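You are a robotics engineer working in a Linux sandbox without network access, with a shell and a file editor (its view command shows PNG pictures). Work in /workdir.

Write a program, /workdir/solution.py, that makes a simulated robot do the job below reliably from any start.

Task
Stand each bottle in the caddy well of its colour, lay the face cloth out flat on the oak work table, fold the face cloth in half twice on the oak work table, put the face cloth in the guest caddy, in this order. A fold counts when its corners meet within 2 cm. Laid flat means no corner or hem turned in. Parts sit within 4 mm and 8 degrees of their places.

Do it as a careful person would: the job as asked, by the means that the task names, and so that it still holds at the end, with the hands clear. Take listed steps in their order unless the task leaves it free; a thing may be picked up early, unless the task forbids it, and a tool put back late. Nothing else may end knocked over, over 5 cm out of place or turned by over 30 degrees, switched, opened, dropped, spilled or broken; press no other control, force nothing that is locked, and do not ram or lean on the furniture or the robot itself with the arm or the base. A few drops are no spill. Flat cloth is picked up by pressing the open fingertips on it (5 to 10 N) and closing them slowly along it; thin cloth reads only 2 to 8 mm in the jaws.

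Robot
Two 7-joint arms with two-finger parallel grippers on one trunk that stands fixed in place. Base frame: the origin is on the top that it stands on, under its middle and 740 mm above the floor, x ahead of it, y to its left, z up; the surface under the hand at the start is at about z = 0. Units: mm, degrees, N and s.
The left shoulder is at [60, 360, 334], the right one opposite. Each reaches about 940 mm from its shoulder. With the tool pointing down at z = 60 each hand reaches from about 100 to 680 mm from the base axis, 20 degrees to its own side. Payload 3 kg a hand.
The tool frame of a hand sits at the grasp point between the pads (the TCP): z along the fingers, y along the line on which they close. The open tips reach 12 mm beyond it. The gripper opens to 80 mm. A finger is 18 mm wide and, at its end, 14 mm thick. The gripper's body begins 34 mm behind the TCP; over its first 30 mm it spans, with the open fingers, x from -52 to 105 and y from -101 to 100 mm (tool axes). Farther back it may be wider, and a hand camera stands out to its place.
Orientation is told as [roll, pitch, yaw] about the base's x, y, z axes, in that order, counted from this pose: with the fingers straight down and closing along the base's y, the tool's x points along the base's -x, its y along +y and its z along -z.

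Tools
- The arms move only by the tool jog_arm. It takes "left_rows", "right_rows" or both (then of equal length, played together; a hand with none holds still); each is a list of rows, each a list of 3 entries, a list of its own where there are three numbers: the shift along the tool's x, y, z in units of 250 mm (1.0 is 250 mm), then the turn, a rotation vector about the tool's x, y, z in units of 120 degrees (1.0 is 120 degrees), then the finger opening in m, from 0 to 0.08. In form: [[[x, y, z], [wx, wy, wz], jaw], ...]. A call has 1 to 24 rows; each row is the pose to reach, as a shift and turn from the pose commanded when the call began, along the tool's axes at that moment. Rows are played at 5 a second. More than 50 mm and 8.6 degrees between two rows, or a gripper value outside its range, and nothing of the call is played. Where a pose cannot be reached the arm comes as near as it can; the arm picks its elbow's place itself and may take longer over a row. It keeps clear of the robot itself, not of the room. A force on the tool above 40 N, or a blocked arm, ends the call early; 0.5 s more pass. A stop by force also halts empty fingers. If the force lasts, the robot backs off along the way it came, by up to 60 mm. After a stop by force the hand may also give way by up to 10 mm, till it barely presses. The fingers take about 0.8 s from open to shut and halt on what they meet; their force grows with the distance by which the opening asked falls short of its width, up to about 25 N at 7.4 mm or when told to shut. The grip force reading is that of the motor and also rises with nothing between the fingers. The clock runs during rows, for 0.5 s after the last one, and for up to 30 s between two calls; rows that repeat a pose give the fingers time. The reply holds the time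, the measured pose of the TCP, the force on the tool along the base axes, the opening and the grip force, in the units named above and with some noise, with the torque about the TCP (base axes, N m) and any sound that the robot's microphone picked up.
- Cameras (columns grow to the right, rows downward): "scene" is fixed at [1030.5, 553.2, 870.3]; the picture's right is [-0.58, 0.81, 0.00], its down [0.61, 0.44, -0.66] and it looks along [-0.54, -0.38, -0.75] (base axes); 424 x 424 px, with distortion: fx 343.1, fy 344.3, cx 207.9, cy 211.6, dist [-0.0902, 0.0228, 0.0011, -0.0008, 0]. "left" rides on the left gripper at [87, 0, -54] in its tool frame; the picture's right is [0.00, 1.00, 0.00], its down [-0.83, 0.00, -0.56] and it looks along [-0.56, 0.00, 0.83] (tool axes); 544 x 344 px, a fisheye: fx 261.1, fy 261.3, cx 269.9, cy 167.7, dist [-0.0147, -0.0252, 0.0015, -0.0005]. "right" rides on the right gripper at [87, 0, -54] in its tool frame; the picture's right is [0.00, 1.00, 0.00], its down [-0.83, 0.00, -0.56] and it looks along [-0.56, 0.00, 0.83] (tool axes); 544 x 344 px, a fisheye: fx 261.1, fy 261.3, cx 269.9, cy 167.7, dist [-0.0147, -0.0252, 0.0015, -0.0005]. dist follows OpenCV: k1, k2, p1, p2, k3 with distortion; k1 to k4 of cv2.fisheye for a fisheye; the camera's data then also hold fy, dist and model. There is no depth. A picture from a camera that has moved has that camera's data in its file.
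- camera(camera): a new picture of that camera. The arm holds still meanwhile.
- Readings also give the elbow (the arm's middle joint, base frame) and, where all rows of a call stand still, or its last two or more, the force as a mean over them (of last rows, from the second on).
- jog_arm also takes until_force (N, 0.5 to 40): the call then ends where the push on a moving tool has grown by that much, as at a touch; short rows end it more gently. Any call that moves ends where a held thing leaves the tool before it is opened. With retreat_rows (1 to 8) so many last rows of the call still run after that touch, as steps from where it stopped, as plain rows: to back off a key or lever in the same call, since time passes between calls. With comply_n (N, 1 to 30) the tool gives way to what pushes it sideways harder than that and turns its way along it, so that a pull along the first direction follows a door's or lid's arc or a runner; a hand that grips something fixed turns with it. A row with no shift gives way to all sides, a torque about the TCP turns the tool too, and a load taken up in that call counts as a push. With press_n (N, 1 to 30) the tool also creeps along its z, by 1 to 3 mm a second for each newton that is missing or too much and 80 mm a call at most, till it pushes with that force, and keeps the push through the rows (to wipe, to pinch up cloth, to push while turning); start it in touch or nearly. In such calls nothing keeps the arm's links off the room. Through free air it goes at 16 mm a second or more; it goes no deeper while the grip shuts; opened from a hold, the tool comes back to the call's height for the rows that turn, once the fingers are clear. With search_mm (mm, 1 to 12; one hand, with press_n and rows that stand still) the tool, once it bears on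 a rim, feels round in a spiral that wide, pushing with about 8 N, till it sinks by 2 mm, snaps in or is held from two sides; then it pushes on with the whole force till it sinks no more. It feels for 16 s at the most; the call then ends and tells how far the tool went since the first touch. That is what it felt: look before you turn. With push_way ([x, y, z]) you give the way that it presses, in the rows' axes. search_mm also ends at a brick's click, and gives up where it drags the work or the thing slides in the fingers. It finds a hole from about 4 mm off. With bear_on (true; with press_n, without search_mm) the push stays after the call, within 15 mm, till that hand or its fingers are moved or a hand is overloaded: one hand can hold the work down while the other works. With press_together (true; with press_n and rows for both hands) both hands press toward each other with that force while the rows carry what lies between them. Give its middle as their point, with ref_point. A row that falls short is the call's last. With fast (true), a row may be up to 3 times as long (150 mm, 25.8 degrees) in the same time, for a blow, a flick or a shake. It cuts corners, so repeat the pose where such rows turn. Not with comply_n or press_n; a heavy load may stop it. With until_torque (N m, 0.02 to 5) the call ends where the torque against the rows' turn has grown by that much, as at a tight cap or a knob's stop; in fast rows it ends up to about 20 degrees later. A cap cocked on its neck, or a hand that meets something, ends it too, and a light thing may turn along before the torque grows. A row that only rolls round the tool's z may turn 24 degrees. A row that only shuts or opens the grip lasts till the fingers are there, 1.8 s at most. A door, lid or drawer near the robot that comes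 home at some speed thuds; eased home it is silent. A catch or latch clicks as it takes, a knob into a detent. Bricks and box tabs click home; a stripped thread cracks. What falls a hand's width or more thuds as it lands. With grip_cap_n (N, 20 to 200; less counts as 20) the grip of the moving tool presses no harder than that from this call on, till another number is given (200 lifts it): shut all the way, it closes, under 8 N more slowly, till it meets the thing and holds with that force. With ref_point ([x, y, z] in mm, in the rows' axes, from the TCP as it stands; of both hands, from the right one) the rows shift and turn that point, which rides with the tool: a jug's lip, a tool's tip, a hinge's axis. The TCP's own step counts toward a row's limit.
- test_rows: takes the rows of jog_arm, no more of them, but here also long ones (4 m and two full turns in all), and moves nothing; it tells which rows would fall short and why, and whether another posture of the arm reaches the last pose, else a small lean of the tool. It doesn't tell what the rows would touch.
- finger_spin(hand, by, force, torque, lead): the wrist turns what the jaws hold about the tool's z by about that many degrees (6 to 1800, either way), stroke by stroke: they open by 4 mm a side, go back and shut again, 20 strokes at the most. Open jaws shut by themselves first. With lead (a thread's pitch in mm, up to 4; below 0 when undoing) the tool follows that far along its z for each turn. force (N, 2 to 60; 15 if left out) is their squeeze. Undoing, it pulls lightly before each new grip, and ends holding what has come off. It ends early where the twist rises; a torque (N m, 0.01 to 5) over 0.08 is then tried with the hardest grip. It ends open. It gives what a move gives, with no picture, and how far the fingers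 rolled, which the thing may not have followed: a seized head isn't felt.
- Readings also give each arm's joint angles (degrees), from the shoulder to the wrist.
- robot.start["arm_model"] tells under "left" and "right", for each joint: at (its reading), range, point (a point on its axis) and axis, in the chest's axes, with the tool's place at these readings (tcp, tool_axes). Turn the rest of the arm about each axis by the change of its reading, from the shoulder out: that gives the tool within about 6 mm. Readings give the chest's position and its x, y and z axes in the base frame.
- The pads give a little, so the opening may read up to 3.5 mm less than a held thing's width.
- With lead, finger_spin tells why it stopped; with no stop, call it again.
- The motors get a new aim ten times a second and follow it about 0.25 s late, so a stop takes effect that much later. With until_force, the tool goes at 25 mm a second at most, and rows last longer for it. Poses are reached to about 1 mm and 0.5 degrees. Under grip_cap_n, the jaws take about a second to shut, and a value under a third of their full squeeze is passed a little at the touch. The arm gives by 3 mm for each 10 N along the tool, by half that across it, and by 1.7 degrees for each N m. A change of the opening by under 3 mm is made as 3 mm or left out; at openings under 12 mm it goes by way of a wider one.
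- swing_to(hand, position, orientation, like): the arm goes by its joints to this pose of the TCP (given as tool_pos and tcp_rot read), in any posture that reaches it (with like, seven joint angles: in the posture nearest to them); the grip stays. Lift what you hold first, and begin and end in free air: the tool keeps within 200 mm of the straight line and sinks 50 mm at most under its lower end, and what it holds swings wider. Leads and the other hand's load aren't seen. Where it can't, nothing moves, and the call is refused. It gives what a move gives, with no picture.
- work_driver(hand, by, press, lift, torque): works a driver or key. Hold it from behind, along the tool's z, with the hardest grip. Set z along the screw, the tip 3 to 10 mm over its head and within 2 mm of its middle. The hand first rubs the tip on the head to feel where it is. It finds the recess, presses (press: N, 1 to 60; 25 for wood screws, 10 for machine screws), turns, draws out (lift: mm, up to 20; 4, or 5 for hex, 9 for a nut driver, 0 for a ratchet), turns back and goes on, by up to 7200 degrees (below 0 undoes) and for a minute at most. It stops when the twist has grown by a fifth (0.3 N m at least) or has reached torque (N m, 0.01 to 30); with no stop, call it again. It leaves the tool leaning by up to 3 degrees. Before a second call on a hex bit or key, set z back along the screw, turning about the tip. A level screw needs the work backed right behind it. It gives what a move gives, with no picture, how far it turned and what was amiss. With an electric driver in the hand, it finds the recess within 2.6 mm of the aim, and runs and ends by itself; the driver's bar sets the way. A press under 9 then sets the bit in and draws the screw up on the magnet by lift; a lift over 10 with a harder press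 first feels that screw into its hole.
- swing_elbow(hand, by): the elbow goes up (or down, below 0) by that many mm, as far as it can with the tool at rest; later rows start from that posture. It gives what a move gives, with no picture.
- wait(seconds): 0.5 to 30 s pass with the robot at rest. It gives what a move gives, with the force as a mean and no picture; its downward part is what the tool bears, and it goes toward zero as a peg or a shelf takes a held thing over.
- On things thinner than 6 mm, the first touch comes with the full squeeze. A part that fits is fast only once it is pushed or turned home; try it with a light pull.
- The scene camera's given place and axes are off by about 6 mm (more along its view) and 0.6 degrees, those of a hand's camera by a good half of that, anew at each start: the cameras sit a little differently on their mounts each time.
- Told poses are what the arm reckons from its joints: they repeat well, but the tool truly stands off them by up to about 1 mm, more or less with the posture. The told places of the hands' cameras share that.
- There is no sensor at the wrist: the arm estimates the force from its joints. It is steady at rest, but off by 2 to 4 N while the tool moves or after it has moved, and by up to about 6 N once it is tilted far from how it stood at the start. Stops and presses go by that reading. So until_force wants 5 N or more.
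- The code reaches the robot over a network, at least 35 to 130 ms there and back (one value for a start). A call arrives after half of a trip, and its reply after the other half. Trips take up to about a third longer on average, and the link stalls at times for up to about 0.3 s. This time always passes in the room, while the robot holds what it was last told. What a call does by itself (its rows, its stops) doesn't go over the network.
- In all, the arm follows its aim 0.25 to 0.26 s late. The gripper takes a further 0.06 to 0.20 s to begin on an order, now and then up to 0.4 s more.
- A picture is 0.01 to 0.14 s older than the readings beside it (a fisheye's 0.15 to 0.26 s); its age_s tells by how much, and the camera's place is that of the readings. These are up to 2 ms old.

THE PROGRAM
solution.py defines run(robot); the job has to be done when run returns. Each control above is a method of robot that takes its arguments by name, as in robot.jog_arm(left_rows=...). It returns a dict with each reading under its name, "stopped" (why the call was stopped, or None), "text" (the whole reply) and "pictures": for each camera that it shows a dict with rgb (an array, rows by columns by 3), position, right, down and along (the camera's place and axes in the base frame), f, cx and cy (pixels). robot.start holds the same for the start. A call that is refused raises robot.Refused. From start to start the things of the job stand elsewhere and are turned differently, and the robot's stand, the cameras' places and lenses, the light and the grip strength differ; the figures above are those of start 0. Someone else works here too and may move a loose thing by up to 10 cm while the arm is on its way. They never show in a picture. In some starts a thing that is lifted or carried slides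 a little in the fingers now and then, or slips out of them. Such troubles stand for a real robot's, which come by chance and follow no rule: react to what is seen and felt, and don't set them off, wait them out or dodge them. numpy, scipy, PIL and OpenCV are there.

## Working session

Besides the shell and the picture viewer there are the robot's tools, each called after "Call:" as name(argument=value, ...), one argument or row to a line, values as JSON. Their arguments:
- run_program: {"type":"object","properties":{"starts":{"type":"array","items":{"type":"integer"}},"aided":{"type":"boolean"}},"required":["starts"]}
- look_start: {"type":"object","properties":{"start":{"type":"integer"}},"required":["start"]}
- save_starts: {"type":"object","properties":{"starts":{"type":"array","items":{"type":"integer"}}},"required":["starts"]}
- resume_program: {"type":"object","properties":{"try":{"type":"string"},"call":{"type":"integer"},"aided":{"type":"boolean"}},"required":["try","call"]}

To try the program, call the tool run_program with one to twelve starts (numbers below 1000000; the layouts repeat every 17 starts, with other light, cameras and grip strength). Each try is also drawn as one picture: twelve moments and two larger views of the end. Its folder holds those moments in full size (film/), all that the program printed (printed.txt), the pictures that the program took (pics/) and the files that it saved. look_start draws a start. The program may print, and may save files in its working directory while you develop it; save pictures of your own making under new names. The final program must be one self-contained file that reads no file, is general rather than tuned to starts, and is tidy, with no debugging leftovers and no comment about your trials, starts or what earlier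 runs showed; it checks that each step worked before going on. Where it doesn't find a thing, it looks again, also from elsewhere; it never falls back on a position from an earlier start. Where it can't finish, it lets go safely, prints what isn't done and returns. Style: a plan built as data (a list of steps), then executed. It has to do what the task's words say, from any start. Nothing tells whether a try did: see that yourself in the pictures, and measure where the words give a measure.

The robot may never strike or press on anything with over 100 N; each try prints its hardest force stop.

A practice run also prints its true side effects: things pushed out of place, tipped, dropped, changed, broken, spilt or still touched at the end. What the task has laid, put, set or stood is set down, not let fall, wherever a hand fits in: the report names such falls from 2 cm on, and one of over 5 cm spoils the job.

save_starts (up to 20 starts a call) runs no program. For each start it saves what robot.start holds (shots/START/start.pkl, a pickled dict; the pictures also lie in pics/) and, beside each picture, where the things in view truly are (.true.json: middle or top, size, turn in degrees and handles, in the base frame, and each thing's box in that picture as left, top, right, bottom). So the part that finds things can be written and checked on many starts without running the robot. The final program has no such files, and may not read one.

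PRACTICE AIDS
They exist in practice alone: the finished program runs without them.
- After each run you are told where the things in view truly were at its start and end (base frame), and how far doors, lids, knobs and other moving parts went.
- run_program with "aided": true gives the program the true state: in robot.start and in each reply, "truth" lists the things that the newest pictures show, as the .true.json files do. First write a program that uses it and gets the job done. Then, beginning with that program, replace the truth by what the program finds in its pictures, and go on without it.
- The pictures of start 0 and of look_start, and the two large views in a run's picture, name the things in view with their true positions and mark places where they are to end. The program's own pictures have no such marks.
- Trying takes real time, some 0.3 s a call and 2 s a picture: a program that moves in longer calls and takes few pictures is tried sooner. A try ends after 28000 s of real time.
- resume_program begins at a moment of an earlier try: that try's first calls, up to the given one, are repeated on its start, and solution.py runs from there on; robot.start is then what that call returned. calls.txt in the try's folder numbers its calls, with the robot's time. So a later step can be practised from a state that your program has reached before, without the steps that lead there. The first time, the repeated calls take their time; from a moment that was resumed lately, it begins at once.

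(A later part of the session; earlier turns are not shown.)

```bash
cd /workdir; python3 -c "
import json,pickle
from PIL import Image
for c in ['scene','left','right']:
    for t in json.load(open(f'shots/12/pics/000_{c}.true.json'))['things']:
        if 'clock' in t['name']: print(c,t)
d=pickle.load(open('shots/5/start.pkl','rb'))
a=Image.fromarray(d['pictures']['scene']['rgb']).crop((110,60,330,380)).resize((880,1280),Image.LANCZOS); a.save('/tmp/a.png')
for s in range(17):
    d=pickle.load(open(f'shots/{s}/start.pkl','rb'))
    print(s,[(c,p['rgb'].shape[:2],p['model'],p['f'],list(p['dist'])) for c,p in d['pictures'].items() if c!='left'])
"
```

```text
scene {'name': 'clock case tray', 'centre': [503.0, -190.0, -180.0], 'size': [270.0, 340.0, 16.0], 'yaw': -90.0, 'tilt': 0, 'foot_top_z': [-188.0, -172.0], 'box': [84, 327, 167, 343]}
left {'name': 'clock case tray', 'centre': [503.0, -190.0, -180.0], 'size': [270.0, 340.0, 16.0], 'yaw': -90.0, 'tilt': 0, 'foot_top_z': [-188.0, -172.0]}
right {'name': 'clock case tray', 'centre': [503.0, -190.0, -180.0], 'size': [270.0, 340.0, 16.0], 'yaw': -90.0, 'tilt': 0, 'foot_top_z': [-188.0, -172.0]}
0 [('scene', (424, 424), 'radial', 343.1, [np.float64(-0.0902), np.float64(0.0228), np.float64(0.0011), np.float64(-0.0008), np.float64(0.0)]), ('right', (344, 544), 'fisheye', 261.1, [np.float64(-0.0147), np.float64(-0.0252), np.float64(0.0015), np.float64(-0.0005)])]
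1 [('scene', (424, 424), 'radial', 304.3, [np.float64(-0.0902), np.float64(0.0228), np.float64(0.0011), np.float64(-0.0008), np.float64(0.0)]), ('right', (344, 544), 'fisheye', 261.1, [np.float64(-0.0147), np.float64(-0.0252), np.float64(0.0015), np.float64(-0.0005)])]
2 [('scene', (424, 424), 'radial', 375.5, [np.float64(-0.0902), np.float64(0.0228), np.float64(0.0011), np.float64(-0.0008), np.float64(0.0)]), ('right', (344, 544), 'fisheye', 261.1, [np.float64(-0.0147), np.float64(-0.0252), np.float64(0.0015), np.float64(-0.0005)])]
3 [('scene', (424, 424), 'radial', 415.0, [np.float64(-0.0902), np.float64(0.0228), np.float64(0.0011), np.float64(-0.0008), np.float64(0.0)]), ('right', (344, 544), 'fisheye', 261.1, [np.float64(-0.0147), np.float64(-0.0252), np.float64(0.0015), np.float64(-0.0005)])]
4 [('scene', (424, 424), 'radial', 524.8, [np.float64(-0.0902), np.float64(0.0228), np.float64(0.0011), np.float64(-0.0008), np.float64(0.0)]), ('right', (344, 544), 'fisheye', 261.1, [np.float64(-0.0147), np.float64(-0.0252), np.float64(0.0015), np.float64(-0.0005)])]
5 [('scene', (424, 424), 'radial', 433.6, [np.float64(-0.0902), np.float64(0.0228), np.float64(0.0011), np.float64(-0.0008), np.float64(0.0)]), ('right', (344, 544), 'fisheye', 261.1, [np.float64(-0.0147), np.float64(-0.0252), np.float64(0.0015), np.float64(-0.0005)])]
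6 [('scene', (424, 424), 'radial', 379.9, [np.float64(-0.0902), np.float64(0.0228), np.float64(0.0011), np.float64(-0.0008), np.float64(0.0)]), ('right', (344, 544), 'fisheye', 261.1, [np.float64(-0.0147), np.float64(-0.0252), np.float64(0.0015), np.float64(-0.0005)])]
7 [('scene', (424, 424), 'radial', 298.4, [np.float64(-0.0902), np.float64(0.0228), np.float64(0.0011), np.float64(-0.0008), np.float64(0.0)]), ('right', (344, 544), 'fisheye', 261.1, [np.float64(-0.0147), np.float64(-0.0252), np.float64(0.0015), np.float64(-0.0005)])]
8 [('scene', (424, 424), 'radial', 306.6, [np.float64(-0.0902), np.float64(0.0228), np.float64(0.0011), np.float64(-0.0008), np.float64(0.0)]), ('right', (344, 544), 'fisheye', 261.1, [np.float64(-0.0147), np.float64(-0.0252), np.float64(0.0015), np.float64(-0.0005)])]
9 [('scene', (424, 424), 'radial', 422.4, [np.float64(-0.0902), np.float64(0.0228), np.float64(0.0011), np.float64(-0.0008), np.float64(0.0)]), ('right', (344, 544), 'fisheye', 261.1, [np.float64(-0.0147), np.float64(-0.0252), np.float64(0.0015), np.float64(-0.0005)])]
10 [('scene', (424, 424), 'radial', 387.0, [np.float64(-0.0902), np.float64(0.0228), np.float64(0.0011), np.float64(-0.0008), np.float64(0.0)]), ('right', (344, 544), 'fisheye', 261.1, [np.float64(-0.0147), np.float64(-0.0252), np.float64(0.0015), np.float64(-0.0005)])]
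11 [('scene', (424, 424), 'radial', 411.8, [np.float64(-0.0902), np.float64(0.0228), np.float64(0.0011), np.float64(-0.0008), np.float64(0.0)]), ('right', (344, 544), 'fisheye', 261.1, [np.float64(-0.0147), np.float64(-0.0252), np.float64(0.0015), np.float64(-0.0005)])]
12 [('scene', (424, 424), 'radial', 322.8, [np.float64(-0.0902), np.float64(0.0228), np.float64(0.0011), np.float64(-0.0008), np.float64(0.0)]), ('right', (344, 544), 'fisheye', 261.1, [np.float64(-0.0147), np.float64(-0.0252), np.float64(0.0015), np.float64(-0.0005)])]
13 [('scene', (424, 424), 'radial', 447.6, [np.float64(-0.0902), np.float64(0.0228), np.float64(0.0011), np.float64(-0.0008), np.float64(0.0)]), ('right', (344, 544), 'fisheye', 261.1, [np.float64(-0.0147), np.float64(-0.0252), np.float64(0.0015), np.float64(-0.0005)])]
14 [('scene', (424, 424), 'radial', 283.5, [np.float64(-0.0902), np.float64(0.0228), np.float64(0.0011), np.float64(-0.0008), np.float64(0.0)]), ('right', (344, 544), 'fisheye', 261.1, [np.float64(-0.0147), np.float64(-0.0252), np.float64(0.0015), np.float64(-0.0005)])]
15 [('scene', (424, 424), 'radial', 367.2, [np.float64(-0.0902), np.float64(0.0228), np.float64(0.0011), np.float64(-0.0008), np.float64(0.0)]), ('right', (344, 544), 'fisheye', 261.1, [np.float64(-0.0147), np.float64(-0.0252), np.float64(0.0015), np.float64(-0.0005)])]
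16 [('scene', (424, 424), 'radial', 308.2, [np.float64(-0.0902), np.float64(0.0228), np.float64(0.0011), np.float64(-0.0008), np.float64(0.0)]), ('right', (344, 544), 'fisheye', 261.1, [np.float64(-0.0147), np.float64(-0.0252), np.float64(0.0015), np.float64(-0.0005)])]
```

View /tmp/a.png

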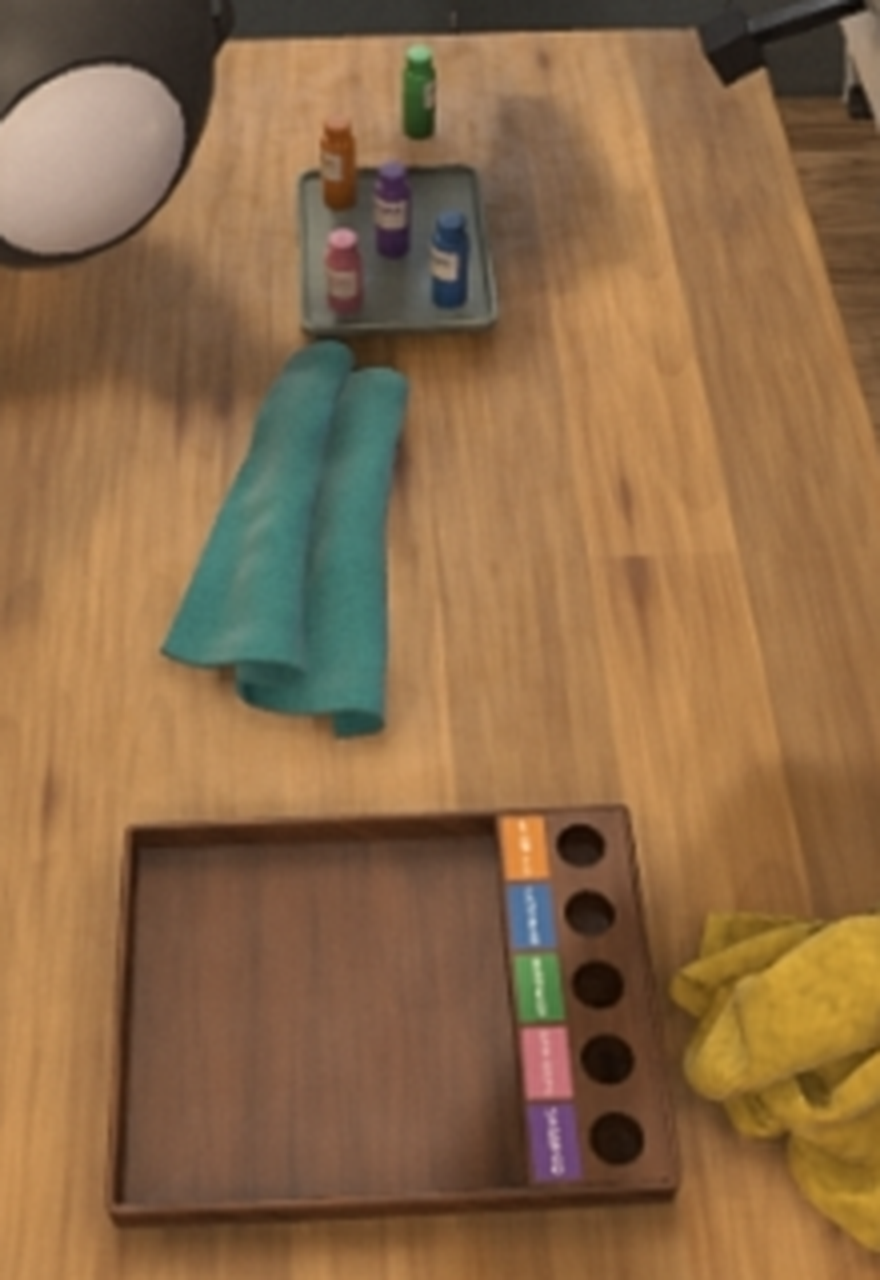

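```bash
mkdir -p /workdir/dev; cd /workdir/dev; cat > lib0.py <<'EOF'
import math, json, pickle
import numpy as np
import cv2
from scipy.spatial.transform import Rotation as Rot

R0 = np.diag([-1.0, 1.0, -1.0])
def rpy(r, p, y):
    return Rot.from_euler('xyz', [r, p, y], degrees=True).as_matrix() @ R0
def to_rpy(R):
    return Rot.from_matrix(R @ R0.T).as_euler('xyz', degrees=True)

class Bot:
    def __init__(self, robot):
        self.r = robot
        self.s = robot.start
        self.jaw = {h: self.s[h + '_width'] for h in ('left', 'right')}
        self.n = 0
    def pos(self, h): return np.array(self.s[h + '_tool_pos'], float)
    def rot(self, h): return rpy(*self.s[h + '_tcp_rot'])
    def take(self, rep):
        s = dict(self.s); s.update(rep); self.s = s
        return rep
    def rows(self, h, poses):
        p0, Q = self.pos(h), self.rot(h)
        return [[list(map(float, Q.T @ (np.array(p) - p0) / 250)),
                 list(map(float, Rot.from_matrix(Q.T @ R).as_rotvec(degrees=True) / 120)), float(j) / 1000] for p, R, j in poses]
    def count(self, h, p, R, step):
        d = np.linalg.norm(np.array(p) - self.pos(h))
        a = np.degrees(Rot.from_matrix(self.rot(h).T @ R).magnitude())
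        return max(1, math.ceil(d / step), math.ceil(a / 8.0))
    def line(self, h, p, R, j, n):
        p0, Q = self.pos(h), self.rot(h)
        w = Rot.from_matrix(Q.T @ R).as_rotvec()
        return [(p0 + (np.array(p) - p0) * k / n, Q @ Rot.from_rotvec(w * k / n).as_matrix(), j) for k in range(1, n + 1)]
    def play(self, paths, **kw):
        n = len(next(iter(paths.values())))
        for a in range(0, n, 24):
            rep = self.take(self.r.jog_arm(**{h + '_rows': self.rows(h, ps[a:a + 24]) for h, ps in paths.items()}, **kw))
            if rep['stopped']:
                print('stopped:', rep['stopped']); break
        for h, ps in paths.items(): self.jaw[h] = ps[-1][2]
        return rep
    def go(self, step=45, hold=0, opts={}, **goals):
        g = {}
        for h, t in goals.items():
            t = tuple(t) + (None,) * (3 - len(t))
            g[h] = (self.pos(h) if t[0] is None else np.array(t[0], float), self.rot(h) if t[1] is None else t[1], self.jaw[h] if t[2] is None else t[2])
        n = max(self.count(h, t[0], t[1], step) for h, t in g.items())
        paths = {h: self.line(h, *t, n) for h, t in g.items()}
        for h in paths: paths[h] += [paths[h][-1]] * hold
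        return self.play(paths, **opts)
    def snap(self, cam, tag=None):
        rep = self.take(self.r.camera(camera=cam))
        pic = rep['pictures'][cam]
        if tag:
            pickle.dump((pic, rep.get('truth')), open(f'{tag}.pkl', 'wb'))
            cv2.imwrite(f'my_{tag}.png', pic['rgb'][:, :, ::-1])
        return pic
    def show(self, h, tag=''):
        s = self.s
        print(tag, 't', s['t'], h, s[h + '_tool_pos'], s[h + '_tcp_rot'], 'F', s[h + '_force'], 'w', s[h + '_width'], s[h + '_finger_force'], 'q', s[h + '_joint angles'])
    def cloth(self, tag=''):
        tr = self.s.get('truth')
        if tr is None: return
        for t in (tr['things'] if isinstance(tr, dict) else tr):
            if t['name'] == 'face cloth': print(tag, {k: v for k, v in t.items() if k not in ('box', 'name')})
EOF
cat > e1.py <<'EOF'
def run(robot):
    b = Bot(robot)
    print(robot.start.keys())
    print(robot.start.get('truth'))
    rep = b.go(right=([400, -375, 250], rpy(0, 0, 0)), left=([380, 265, 250], rpy(0, 0, 0)))
    print(rep.keys(), rep['text'], list(rep['pictures']))
    b.show('left'); b.show('right')
    b.snap('right', 'a'); b.snap('left', 'b')
    b.go(right=([400, -375, 230], rpy(0, 30, 0)), left=([330, 265, 230], rpy(0, 30, 0)))
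    b.show('left'); b.show('right')
    b.snap('right', 'c'); b.snap('left', 'd')
    b.go(right=([330, -50, 280], rpy(0, 30, 0)), left=([380, 400, 250], rpy(0, 0, 0)))
    b.show('right')
    b.snap('right', 'e')
    b.go(right=([330, -150, 90], rpy(0, 0, 0)))
    b.show('right')
    b.snap('right', 'f')
    b.go(right=([330, -150, 200], rpy(0, 0, 0)))
    b.go(right=([500, -375, 140], rpy(0, 0, 90)))
    b.show('right')
    b.snap('right', 'g')
    b.go(right=([500, -375, 140], rpy(0, 0, -90)))
    b.go(right=([500, -375, 140], rpy(0, 0, -90)))
    b.show('right')
    b.snap('right', 'h')
    b.go(left=([440, 220, 130], rpy(0, 0, 0)))
    b.snap('left', 'i')
    b.snap('scene', 'j')
EOF
cat lib0.py e1.py > ../solution.py
```

```text
(no output)
```

Call:
run_program(
  starts=[5],
  aided=true,
)

```text
start 5: the program ran to its end; ended at 28 s after 19 calls; force stops 0; side effects: none; picture: runs/003_start5/film.png
truly, at the start (base frame, mm): after sun bottle middle [370.0, 324.0, 44.0], turned -102.0 degrees; bath foam bottle middle [451.0, 205.0, 44.0], turned -93.0 degrees; hand wash bottle middle [440.0, 419.0, 39.0], turned 127.0 degrees; bath salts bottle middle [371.0, 204.0, 37.0], turned -75.0 degrees; shampoo bottle middle [411.0, 265.0, 44.0], turned -66.0 degrees; face cloth middle [344.0, -18.0, 12.0], its own corners [[411.0, 89.0, 3.0], [333.0, 152.0, 3.0], [242.0, -121.0, 10.0], [354.0, -189.0, 3.0]], 43% lying open; oak work table top [353.0, -50.0, 0.0], turned -90.0 degrees; guest caddy top [341.0, -375.0, 5.0], turned -90.0 degrees; toiletries tray middle [411.0, 265.0, 6.0], turned -90.0 degrees
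truly, at the end (base frame, mm): after sun bottle middle [370.0, 324.0, 44.0], turned -102.0 degrees; bath foam bottle middle [451.0, 205.0, 44.0], turned -93.0 degrees; hand wash bottle middle [440.0, 419.0, 39.0], turned 127.0 degrees; bath salts bottle middle [371.0, 204.0, 37.0], turned -75.0 degrees; shampoo bottle middle [411.0, 265.0, 44.0], turned -66.0 degrees; face cloth middle [344.0, -18.0, 12.0], its own corners [[411.0, 89.0, 3.0], [333.0, 152.0, 3.0], [242.0, -121.0, 10.0], [354.0, -189.0, 3.0]], 43% lying open; oak work table top [353.0, -50.0, 0.0], turned -90.0 degrees; guest caddy top [341.0, -375.0, 5.0], turned -90.0 degrees; toiletries tray middle [411.0, 265.0, 6.0], turned -90.0 degrees; guest caddy middle [378.0, -375.0, 14.0], turned -90.0 degrees; yellow t-shirt middle [641.0, -421.0, 32.0], its own corners (two of the hem, then the upper outer ends) [[562.0, -425.0, 1.0], [634.0, -417.0, 1.0], [690.0, -519.0, 1.0], [586.0, -344.0, 1.0]], the middle of its top edge [725.0, -443.0, 5.0], 20% lying open
y', 'top': [341.0, -375.0, 5.0], 'size': [220.0, 212.0], 'yaw': -90.0}, {'name': 'toiletries tray', 'centre': [411.0, 265.0, 6.0], 'size': [190.0, 150.0, 12.0], 'yaw': -90.0, 'tilt': 0, 'foot_top_z': [0.0, 12.0]}]
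dict_keys(['stopped', 'text', 't', 'left_tool_pos', 'left_tcp_rot', 'left_force', 'left_ft_torque', 'left_width', 'left_finger_force', 'left_joint angles', 'left_elbow', 'right_tool_pos', 'right_tcp_rot', 'right_force', 'right_ft_torque', 'right_width', 'right_finger_force', 'right_joint angles', 'right_elbow', "left joints allow a turn about the tool's z of", "right joints allow a turn about the tool's z of", 'chest position', 'chest axes', 'truth', 'pictures']) t: 3.6
left_tool_pos: [380.2, 265.2, 249.8]
left_tcp_rot: [0.0, 0.0, 0.0]
left_force: [-0.4, -0.3, 0.0]
left_ft_torque: [0.09, 0.12, 0.15]
left_width: 80.0
left_finger_force: 0.1
left_joint angles: [4.2, -33.0, 13.4, 162.9, 9.5, 49.8, 9.3]
left_elbow: [-46.1, 348.8, 643.0]
right_tool_pos: [400.7, -375.1, 249.6]
right_tcp_rot: [0.0, 0.0, 0.0]
right_force: [0.1, 0.4, -0.9]
right_ft_torque: [0.12, 0.04, 0.01]
right_width: 80.0
right_finger_force: 0.0
right_joint angles: [6.0, -30.9, -9.1, 161.8, -6.2, 49.0, 2.2]
right_elbow: [-31.1, -383.1, 647.0]
left joints allow a turn about the tool's z of: [270.0, -140.0]
right joints allow a turn about the tool's z of: [170.0, -250.0]
chest position: [0.1, -0.1, 334.0]
chest axes: [[1.0, 0.0, 0.0], [0.0, 1.0, 0.0], [0.0, 0.0, 1.0]] []
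 t 3.6 left [380.2, 265.2, 249.8] [0.0, 0.0, 0.0] F [-0.4, -0.3, 0.0] w 80.0 0.1 q [4.2, -33.0, 13.4, 162.9, 9.5, 49.8, 9.3]
 t 3.6 right [400.7, -375.1, 249.6] [0.0, 0.0, 0.0] F [0.1, 0.4, -0.9] w 80.0 0.0 q [6.0, -30.9, -9.1, 161.8, -6.2, 49.0, 2.2]
 t 6.0 left [329.8, 264.6, 230.6] [0.0, 29.9, -0.1] F [0.4, -0.1, 1.4] w 80.0 0.0 q [4.1, -19.5, 10.8, 152.9, 10.5, 75.9, 8.0]
 t 6.0 right [399.5, -375.0, 230.1] [0.2, 30.0, 0.2] F [-0.4, 2.0, 0.7] w 80.0 0.1 q [7.7, -9.1, -9.7, 142.7, -2.2, 76.3, -0.5]
 t 9.2 right [330.6, -50.0, 279.4] [-0.3, 29.9, 0.0] F [-0.9, -0.6, -1.2] w 80.0 0.0 q [27.1, -6.3, 13.1, 132.3, 20.2, 78.6, 31.3]
 t 10.9 right [329.1, -149.7, 89.9] [-0.1, 0.3, -0.5] F [-1.8, 0.4, 0.4] w 80.0 0.0 q [22.4, -0.1, 15.7, 166.1, 0.6, 14.3, 38.0]
 t 16.1 right [500.0, -374.6, 140.5] [0.2, -0.2, 90.2] F [-1.2, 1.8, -1.6] w 80.0 0.2 q [19.6, 2.9, -21.2, 148.8, 2.5, 28.8, -94.0]
 t 24.9 right [500.6, -374.8, 140.6] [0.5, -0.2, -101.7] F [0.3, -1.4, 0.1] w 80.0 0.0 q [-92.3, 88.4, 91.7, 141.7, -88.2, 89.8, -208.8]
```

```bash
cd /workdir; ls runs/003_start5 runs/003_start5/*/; cat runs/003_start5/calls.txt | cut -c1-200; cd runs/003_start5; python3 -c "
from PIL import Image
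W=Image.new('RGB',(544*3,344*3))
for i,t in enumerate('abcdefghi'):
    W.paste(Image.open(f'my_{t}.png'),((i%3)*544,(i//3)*344))
W.save('/tmp/a.png')"
```

```text
runs/003_start5:
a.pkl
b.pkl
c.pkl
calls.txt
d.pkl
e.pkl
f.pkl
film
film.png
g.pkl
h.pkl
i.pkl
j.pkl
my_a.png
my_b.png
my_c.png
my_d.png
my_e.png
my_f.png
my_g.png
my_h.png
my_i.png
my_j.png
pics
printed.txt
solution.py

runs/003_start5/film/:
00_0s.png
01_6s.png
02_6s.png
03_11s.png
04_11s.png
05_16s.png
06_16s.png
07_24s.png
08_24s.png
09_28s.png
10_28s.png
11_28s.png

runs/003_start5/pics/:
000_left.json
000_left.png
000_right.json
000_right.png
000_scene.json
000_scene.png
002_right.json
002_right.png
003_left.json
003_left.png
006_right.json
006_right.png
007_left.json
007_left.png
009_right.json
009_right.png
011_right.json
011_right.png
015_right.json
015_right.png
020_right.json
020_right.png
022_left.json
022_left.png
023_scene.json
023_scene.png
1 3.6 s jog_arm
2 3.7 s camera
3 3.8 s camera
4 6.0 s jog_arm
5 6.1 s camera
6 6.2 s camera
7 9.2 s jog_arm
8 9.3 s camera
9 10.9 s jog_arm
10 11.1 s camera
11 13.1 s jog_arm
12 16.1 s jog_arm
13 16.2 s camera
14 24.1 s jog_arm
15 24.9 s jog_arm
16 25.0 s camera
17 27.4 s jog_arm
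18 27.5 s camera
19 27.7 s camera
```

View /workdir/runs/003_start5/film.png

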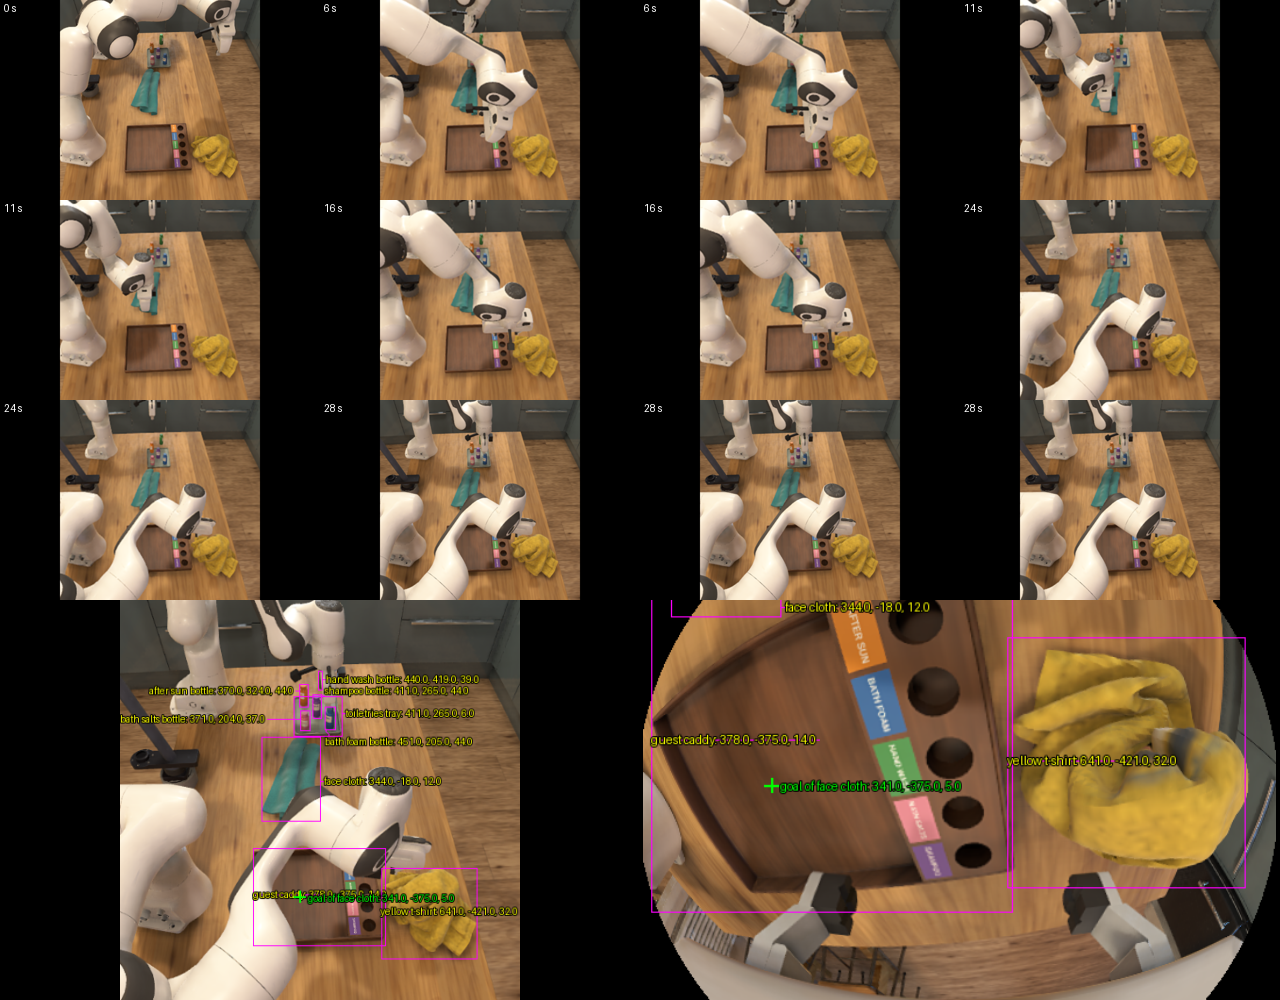

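View /tmp/a.png

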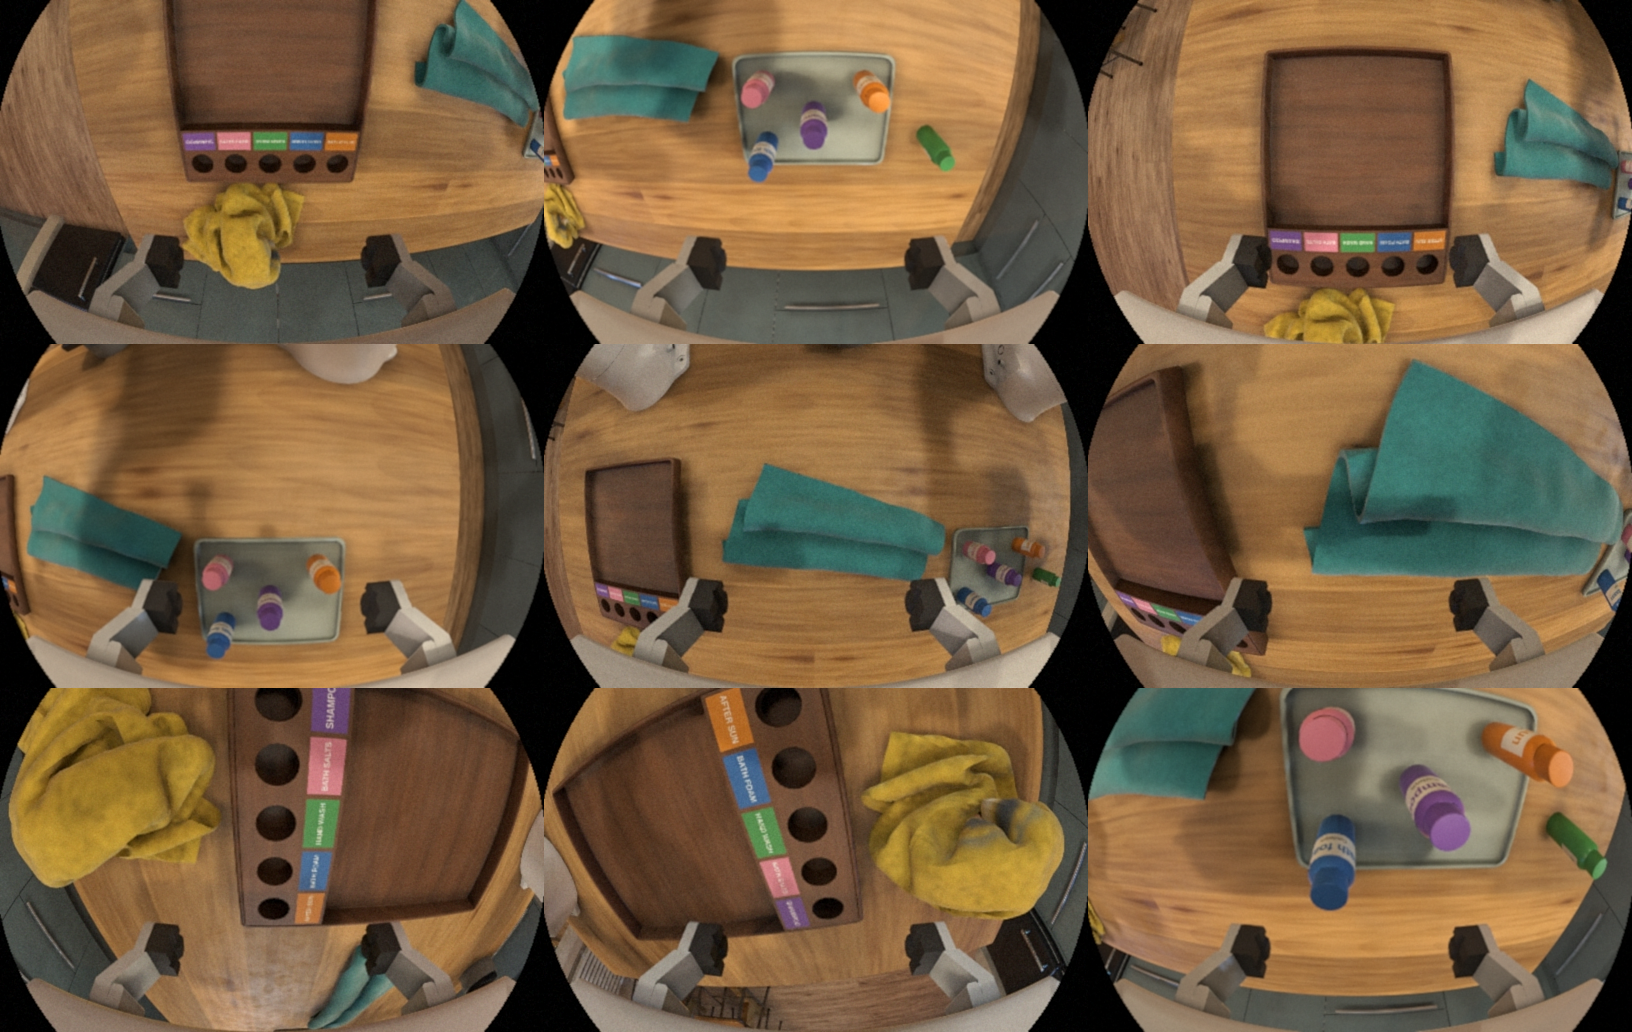

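```bash
cd /workdir/runs/003_start5; python3 -c "
from PIL import Image
W=Image.new('RGB',(1632,1400))
W.paste(Image.open('my_i.png').crop((160,0,544,344)).resize((768,688),Image.BICUBIC),(0,0))
W.paste(Image.open('my_g.png').crop((120,0,504,344)).resize((768,688),Image.BICUBIC),(800,0))
W.paste(Image.open('my_f.png').crop((0,0,544,344)).resize((1088,688),Image.BICUBIC),(0,700))
W.paste(Image.open('my_b.png').crop((90,210,210,344)).resize((540,603),Image.BICUBIC),(1090,700))
W.save('/tmp/a.png')"
```

```text
(no output)
```

View /tmp/a.png

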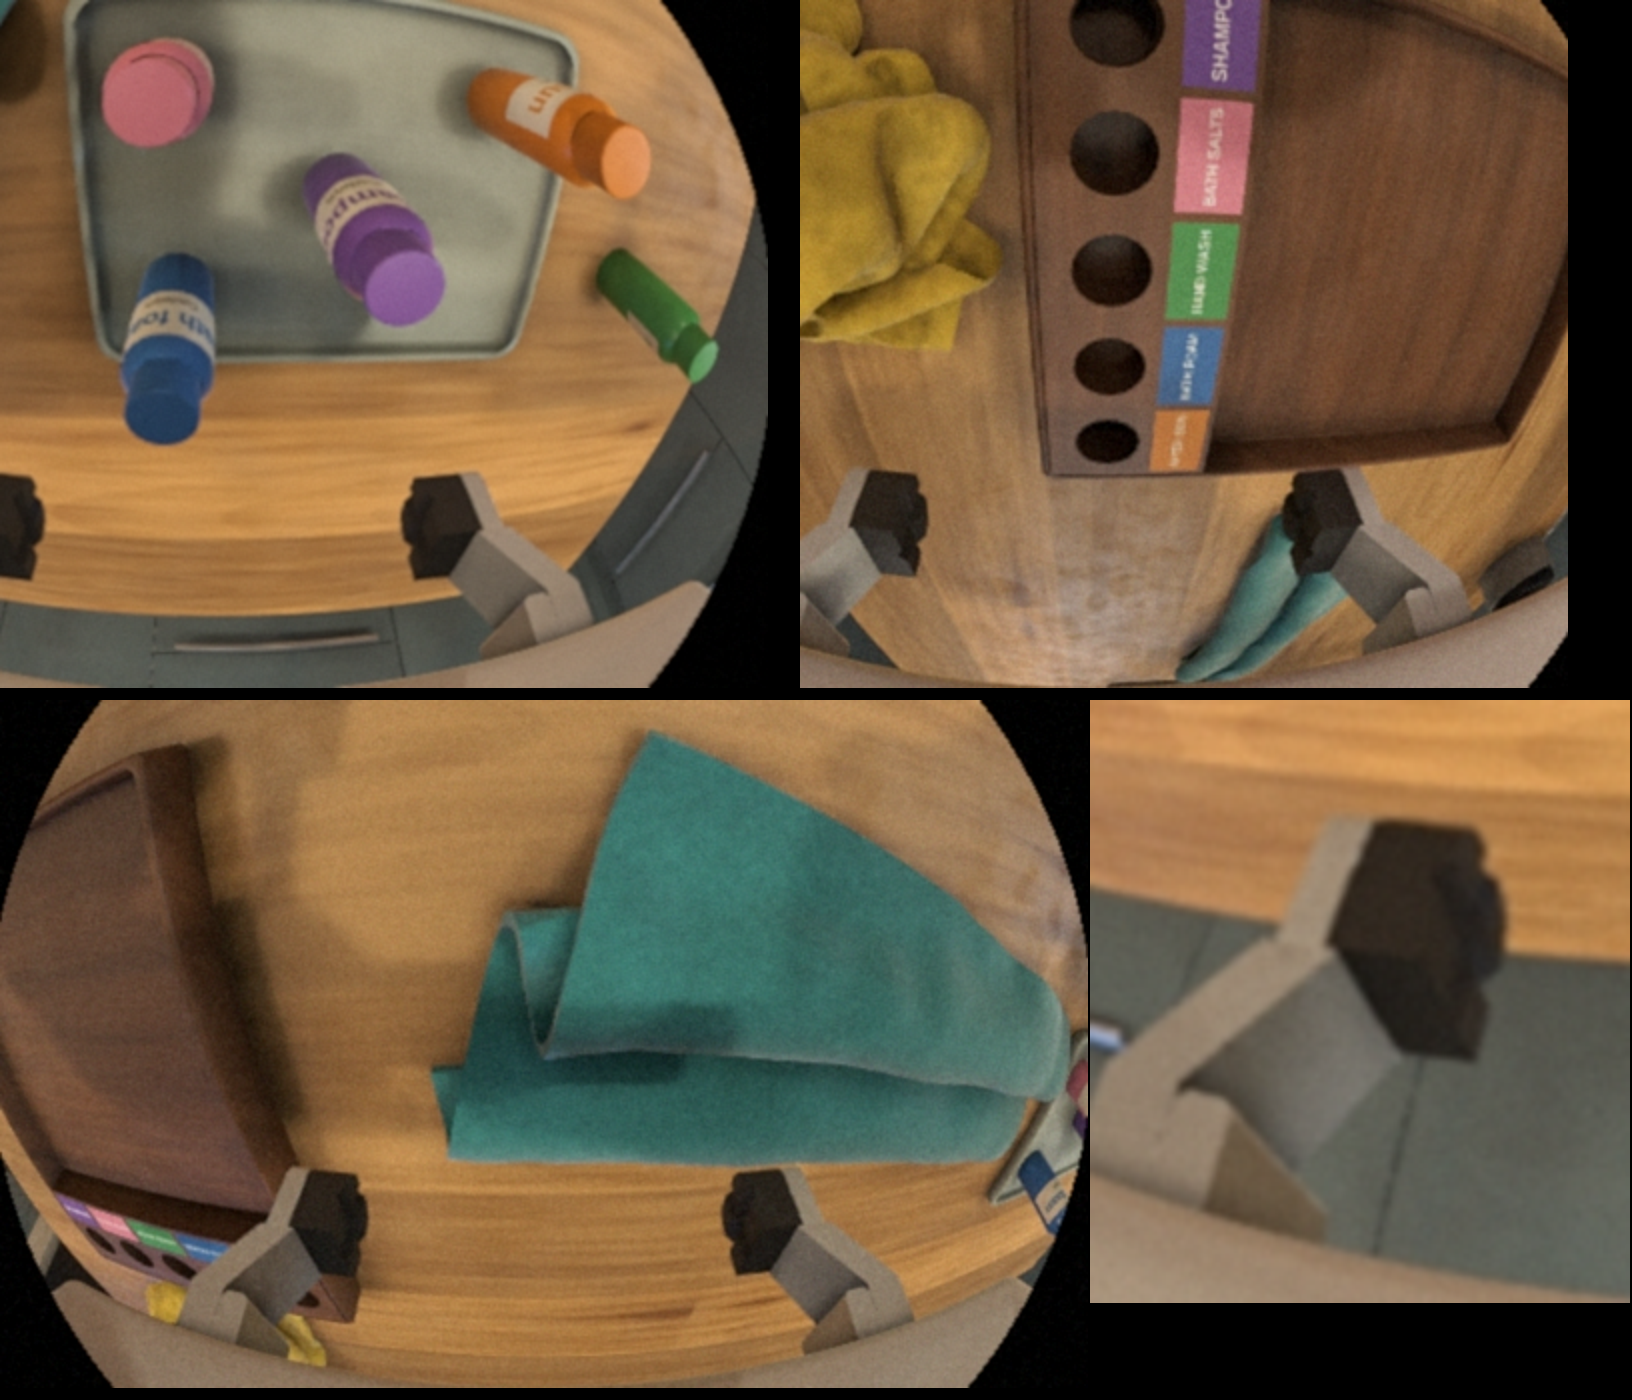

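```bash
cd /workdir/dev; cat >> lib0.py <<'EOF'
def truth(b, name):
    for t in b.s.get('truth') or []:
        if t['name'] == name: return t
EOF
cat > e2.py <<'EOF'
def run(robot):
    b = Bot(robot)
    c = np.array(truth(b, 'face cloth')['own_corners'])
    L, Rr = c[1], c[2]
    u = (L - Rr); u[2] = 0; u /= np.linalg.norm(u)
    n = np.array([u[1], -u[0], 0])
    yaw = math.degrees(math.atan2(n[1], n[0]))
    print(L, Rr, yaw)
    pl = L - 20 * u + 8 * n; pr = Rr + 20 * u + 8 * n
    Rl, RR = rpy(0, 0, yaw - 90), rpy(0, 0, yaw + 90)
    b.go(left=([pl[0], pl[1], 150], Rl, 40), right=([pr[0], pr[1], 150], RR, 40))
    b.show('left'); b.show('right')
    b.go(left=([pl[0], pl[1], 50], Rl, 40), right=([pr[0], pr[1], 50], RR, 40))
    b.show('left'); b.show('right')
    b.snap('left', 'a'); b.snap('right', 'b')
    for h, p in (('left', pl), ('right', pr)):
        b.go(**{h: ([p[0], p[1], 22],)}, step=15)
        rep = b.go(**{h: ([p[0], p[1], 8],)}, step=2, opts=dict(until_force=6))
        b.show(h, 'touch'); print(rep['text'][:300])
        b.snap(h, 'c' + h)
        P, Q = b.pos(h), b.rot(h)
        rep = b.play({h: [(P, Q, j) for j in [40, 40, 36, 32, 28, 24, 20, 16, 12, 8, 4, 0, 0, 0]]}, press_n=7)
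        b.show(h, 'pinch'); print(rep['text'][-400:])
        b.snap(h, 'd' + h); b.cloth()
    b.go(left=(b.pos('left') + [0, 0, 50],), right=(b.pos('right') + [0, 0, 50],), step=15)
    b.show('left'); b.show('right')
    b.snap('left', 'e'); b.snap('right', 'f'); b.cloth()
    m = (pl + pr) / 2; d = np.linalg.norm(pl - pr) / 2
    b.go(left=([400, m[1] + d, 340], rpy(0, 0, -90)), right=([400, m[1] - d, 340], rpy(0, 0, 90)), step=25)
    b.show('left'); b.show('right')
    b.snap('left', 'g'); b.snap('right', 'h'); b.snap('scene', 'i'); b.cloth()
EOF
cat lib0.py e2.py > ../solution.py
cat > /workdir/dev/sheet.py <<'EOF'
import sys, glob, os
from PIL import Image, ImageDraw
run = sys.argv[1]
d = sorted(glob.glob(f'/workdir/runs/{run}*'))[-1]
tags = sys.argv[2].split(',') if len(sys.argv) > 2 and sys.argv[2] else [os.path.basename(f)[3:-4] for f in sorted(glob.glob(d + '/my_*.png'))]
cols = int(sys.argv[3]) if len(sys.argv) > 3 else 3
ims = [Image.open(f'{d}/my_{t}.png') for t in tags]
w = max(i.width for i in ims); h = min(max(i.height for i in ims), 344 if w == 544 else 9999)
W = Image.new('RGB', (w * cols, h * ((len(ims) + cols - 1) // cols)))
for k, (t, im) in enumerate(zip(tags, ims)):
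    if im.height > h: im = im.resize((im.width * h // im.height, h))
    ImageDraw.Draw(im).text((3, 3), t, fill=(255, 255, 0))
    W.paste(im, ((k % cols) * w, (k // cols) * h))
W.save('/tmp/a.png')
EOF
```

```text
(no output)
```

Call:
run_program(
  starts=[7],
  aided=true,
)

```text
start 7: the program crashed; ended at 18 s after 13 calls; force stops 0; side effects: gc cloth is still touched; picture: runs/004_start7/film.png
truly, at the start (base frame, mm): after sun bottle middle [313.0, 275.0, 44.0], turned -102.0 degrees; bath foam bottle middle [393.0, 155.0, 44.0], turned -93.0 degrees; hand wash bottle middle [385.0, 368.0, 39.0], turned 127.0 degrees; bath salts bottle middle [313.0, 155.0, 37.0], turned -75.0 degrees; shampoo bottle middle [353.0, 215.0, 44.0], turned -66.0 degrees; face cloth middle [338.0, -141.0, 12.0], its own corners [[389.0, -24.0, 3.0], [303.0, 26.0, 3.0], [252.0, -257.0, 10.0], [365.0, -306.0, 6.0]], 42% lying open; oak work table top [303.0, -100.0, 0.0], turned -90.0 degrees; guest caddy top [290.0, -425.0, 5.0], turned -90.0 degrees; toiletries tray middle [353.0, 215.0, 6.0], turned -90.0 degrees
truly, at the end (base frame, mm): after sun bottle middle [313.0, 275.0, 44.0], turned -102.0 degrees; bath foam bottle middle [393.0, 155.0, 44.0], turned -93.0 degrees; hand wash bottle middle [385.0, 368.0, 39.0], turned 127.0 degrees; bath salts bottle middle [313.0, 155.0, 37.0], turned -75.0 degrees; shampoo bottle middle [353.0, 215.0, 44.0], turned -66.0 degrees; face cloth middle [334.0, -139.0, 12.0], its own corners [[388.0, -24.0, 7.0], [310.0, 23.0, 17.0], [253.0, -258.0, 10.0], [365.0, -306.0, 6.0]], 41% lying open; oak work table top [303.0, -100.0, 0.0], turned -90.0 degrees; guest caddy top [290.0, -425.0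, 5.0], turned -90.0 degrees; toiletries tray middle [353.0, 215.0, 6.0], turned -90.0 degrees; guest caddy middle [328.0, -425.0, 14.0], turned -90.0 degrees; clock case tray middle [503.0, -190.0, -180.0], turned -90.0 degrees; yellow t-shirt middle [591.0, -471.0, 32.0], its own corners (two of the hem, then the upper outer ends) [[512.0, -475.0, 1.0], [584.0, -467.0, 1.0], [640.0, -569.0, 1.0], [536.0, -394.0, 1.0]], the middle of its top edge [675.0, -493.0, 5.0], 20% lying open
[0.2, 0.2, 75.8] F [-1.7, 0.2, 1.2] w 40.0 0.1 q [-26.5, -98.4, 84.1, 173.8, 84.8, 99.2, -96.0]
stopped: stopped in row 4 (left hand): the force on the tool changed by as much as was asked; the commanded pose now lies on the row's line, as far along as the tool got
touch t 9.4 left [307.4, 3.9, 21.0] [0.5, -0.1, -100.1] F [1.7, 2.2, 4.2] w 40.0 0.5 q [38.6, 23.9, 11.3, 146.4, -26.8, 10.8, -24.7]
t: 9.4
left_tool_pos: [307.4, 3.9, 21.0]
left_tcp_rot: [0.5, -0.1, -100.1]
left_force: [1.7, 2.2, 4.2]
left_ft_torque: [-0.28, 0.09, -0.09]
left_width: 40.0
left_finger_force: 0.5
left_joint angles: [38.6, 23.9, 11.3, 146.4, -26.8, 10.8, -24.7]
left_elbow: [207.9, 220.9, 590.1]
right_tool_pos: [280.
pinch t 14.4 left [307.7, 3.9, 20.6] [0.3, -0.2, -100.4] F [1.7, 0.4, 7.1] w 4.7 32.3 q [37.9, 24.1, 11.9, 146.2, -26.5, 10.9, -25.5]
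0.3, 1.2]
right_mean force: [-1.66, 0.32, 1.22]
right_ft_torque: [0.32, -0.33, 0.06]
right_width: 40.0
right_finger_force: 0.1
right_joint angles: [-26.5, -98.4, 84.0, 173.8, 84.8, 99.2, -96.0]
right_elbow: [-183.9, -147.0, 295.9]
left joints allow a turn about the tool's z of: [210.0, -200.0]
chest position: [-0.1, 0.2, 334.0]
chest axes: [[1.0, 0.0, 0.0001], [0.0, 1.0, 0.0], [-0.0001, 0.0, 1.0]]
 {'centre': [334.0, -139.0, 12.0], 'corners': [[394.0, -301.0, 4.0], [377.0, -9.0, 15.0], [295.0, 14.0, 5.0], [253.0, -258.0, 10.0]], 'top_z': 30.0, 'own_corners': [[388.0, -24.0, 7.0], [310.0, 23.0, 17.0], [253.0, -258.0, 10.0], [365.0, -306.0, 6.0]], 'lies_open': 0.41}
Traceback (most recent call last):
  File "solution.py", line 87, in run
    rep = b.go(**{h: ([p[0], p[1], 8],)}, step=2, opts=dict(until_force=6))
  File "solution.py", line 51, in go
    return self.play(paths, **opts)
           ~~~~~~~~~^^^^^^^^^^^^^^^
  File "solution.py", line 38, in play
    rep = self.take(self.r.jog_arm(**{h + '_rows': self.rows(h, ps[a:a + 24]) for h, ps in paths.items()}, **kw))
                    ~~~~~~~~~~~~~~^^^^^^^^^^^^^^^^^^^^^^^^^^^^^^^^^^^^^^^^^^^^^^^^^^^^^^^^^^^^^^^^^^^^^^^^^^^^^^
Refused: row 1 steps farther than a row can; nothing moved
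```

```bash
cd /workdir; cat runs/004*/printed.txt; python3 dev/sheet.py 004
```

```text
[303.  26.   3.] [ 252. -257.   10.] -10.21573957402295
 t 5.1 left [307.1, 4.1, 150.1] [0.1, 0.1, -100.3] F [0.8, 2.1, 2.2] w 40.0 0.1 q [28.1, 0.2, 27.1, 150.2, -0.3, 29.7, -44.8]
 t 5.1 right [280.9, -231.0, 158.2] [0.2, 0.2, 75.8] F [-1.0, -0.1, 1.2] w 40.0 0.0 q [-26.6, -98.6, 83.5, 173.7, 84.3, 99.4, -96.1]
 t 5.8 left [307.4, 5.1, 117.0] [0.1, 0.1, -100.3] F [1.4, 0.7, 1.5] w 40.0 0.1 q [28.1, 6.2, 25.9, 150.3, -6.9, 24.3, -40.2]
 t 5.8 right [280.6, -231.2, 156.0] [0.2, 0.2, 75.8] F [-1.7, 0.2, 1.2] w 40.0 0.1 q [-26.5, -98.4, 84.1, 173.8, 84.8, 99.2, -96.0]
stopped: stopped in row 4 (left hand): the force on the tool changed by as much as was asked; the commanded pose now lies on the row's line, as far along as the tool got
touch t 9.4 left [307.4, 3.9, 21.0] [0.5, -0.1, -100.1] F [1.7, 2.2, 4.2] w 40.0 0.5 q [38.6, 23.9, 11.3, 146.4, -26.8, 10.8, -24.7]
t: 9.4
left_tool_pos: [307.4, 3.9, 21.0]
left_tcp_rot: [0.5, -0.1, -100.1]
left_force: [1.7, 2.2, 4.2]
left_ft_torque: [-0.28, 0.09, -0.09]
left_width: 40.0
left_finger_force: 0.5
left_joint angles: [38.6, 23.9, 11.3, 146.4, -26.8, 10.8, -24.7]
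left_elbow: [207.9, 220.9, 590.1]
right_tool_pos: [280.
pinch t 14.4 left [307.7, 3.9, 20.6] [0.3, -0.2, -100.4] F [1.7, 0.4, 7.1] w 4.7 32.3 q [37.9, 24.1, 11.9, 146.2, -26.5, 10.9, -25.5]
0.3, 1.2]
right_mean force: [-1.66, 0.32, 1.22]
right_ft_torque: [0.32, -0.33, 0.06]
right_width: 40.0
right_finger_force: 0.1
right_joint angles: [-26.5, -98.4, 84.0, 173.8, 84.8, 99.2, -96.0]
right_elbow: [-183.9, -147.0, 295.9]
left joints allow a turn about the tool's z of: [210.0, -200.0]
chest position: [-0.1, 0.2, 334.0]
chest axes: [[1.0, 0.0, 0.0001], [0.0, 1.0, 0.0], [-0.0001, 0.0, 1.0]]
 {'centre': [334.0, -139.0, 12.0], 'corners': [[394.0, -301.0, 4.0], [377.0, -9.0, 15.0], [295.0, 14.0, 5.0], [253.0, -258.0, 10.0]], 'top_z': 30.0, 'own_corners': [[388.0, -24.0, 7.0], [310.0, 23.0, 17.0], [253.0, -258.0, 10.0], [365.0, -306.0, 6.0]], 'lies_open': 0.41}
Traceback (most recent call last):
  File "solution.py", line 87, in run
    rep = b.go(**{h: ([p[0], p[1], 8],)}, step=2, opts=dict(until_force=6))
  File "solution.py", line 51, in go
    return self.play(paths, **opts)
           ~~~~~~~~~^^^^^^^^^^^^^^^
  File "solution.py", line 38, in play
    rep = self.take(self.r.jog_arm(**{h + '_rows': self.rows(h, ps[a:a + 24]) for h, ps in paths.items()}, **kw))
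                    ~~~~~~~~~~~~~~^^^^^^^^^^^^^^^^^^^^^^^^^^^^^^^^^^^^^^^^^^^^^^^^^^^^^^^^^^^^^^^^^^^^^^^^^^^^^^
Refused: row 1 steps farther than a row can; nothing moved
```

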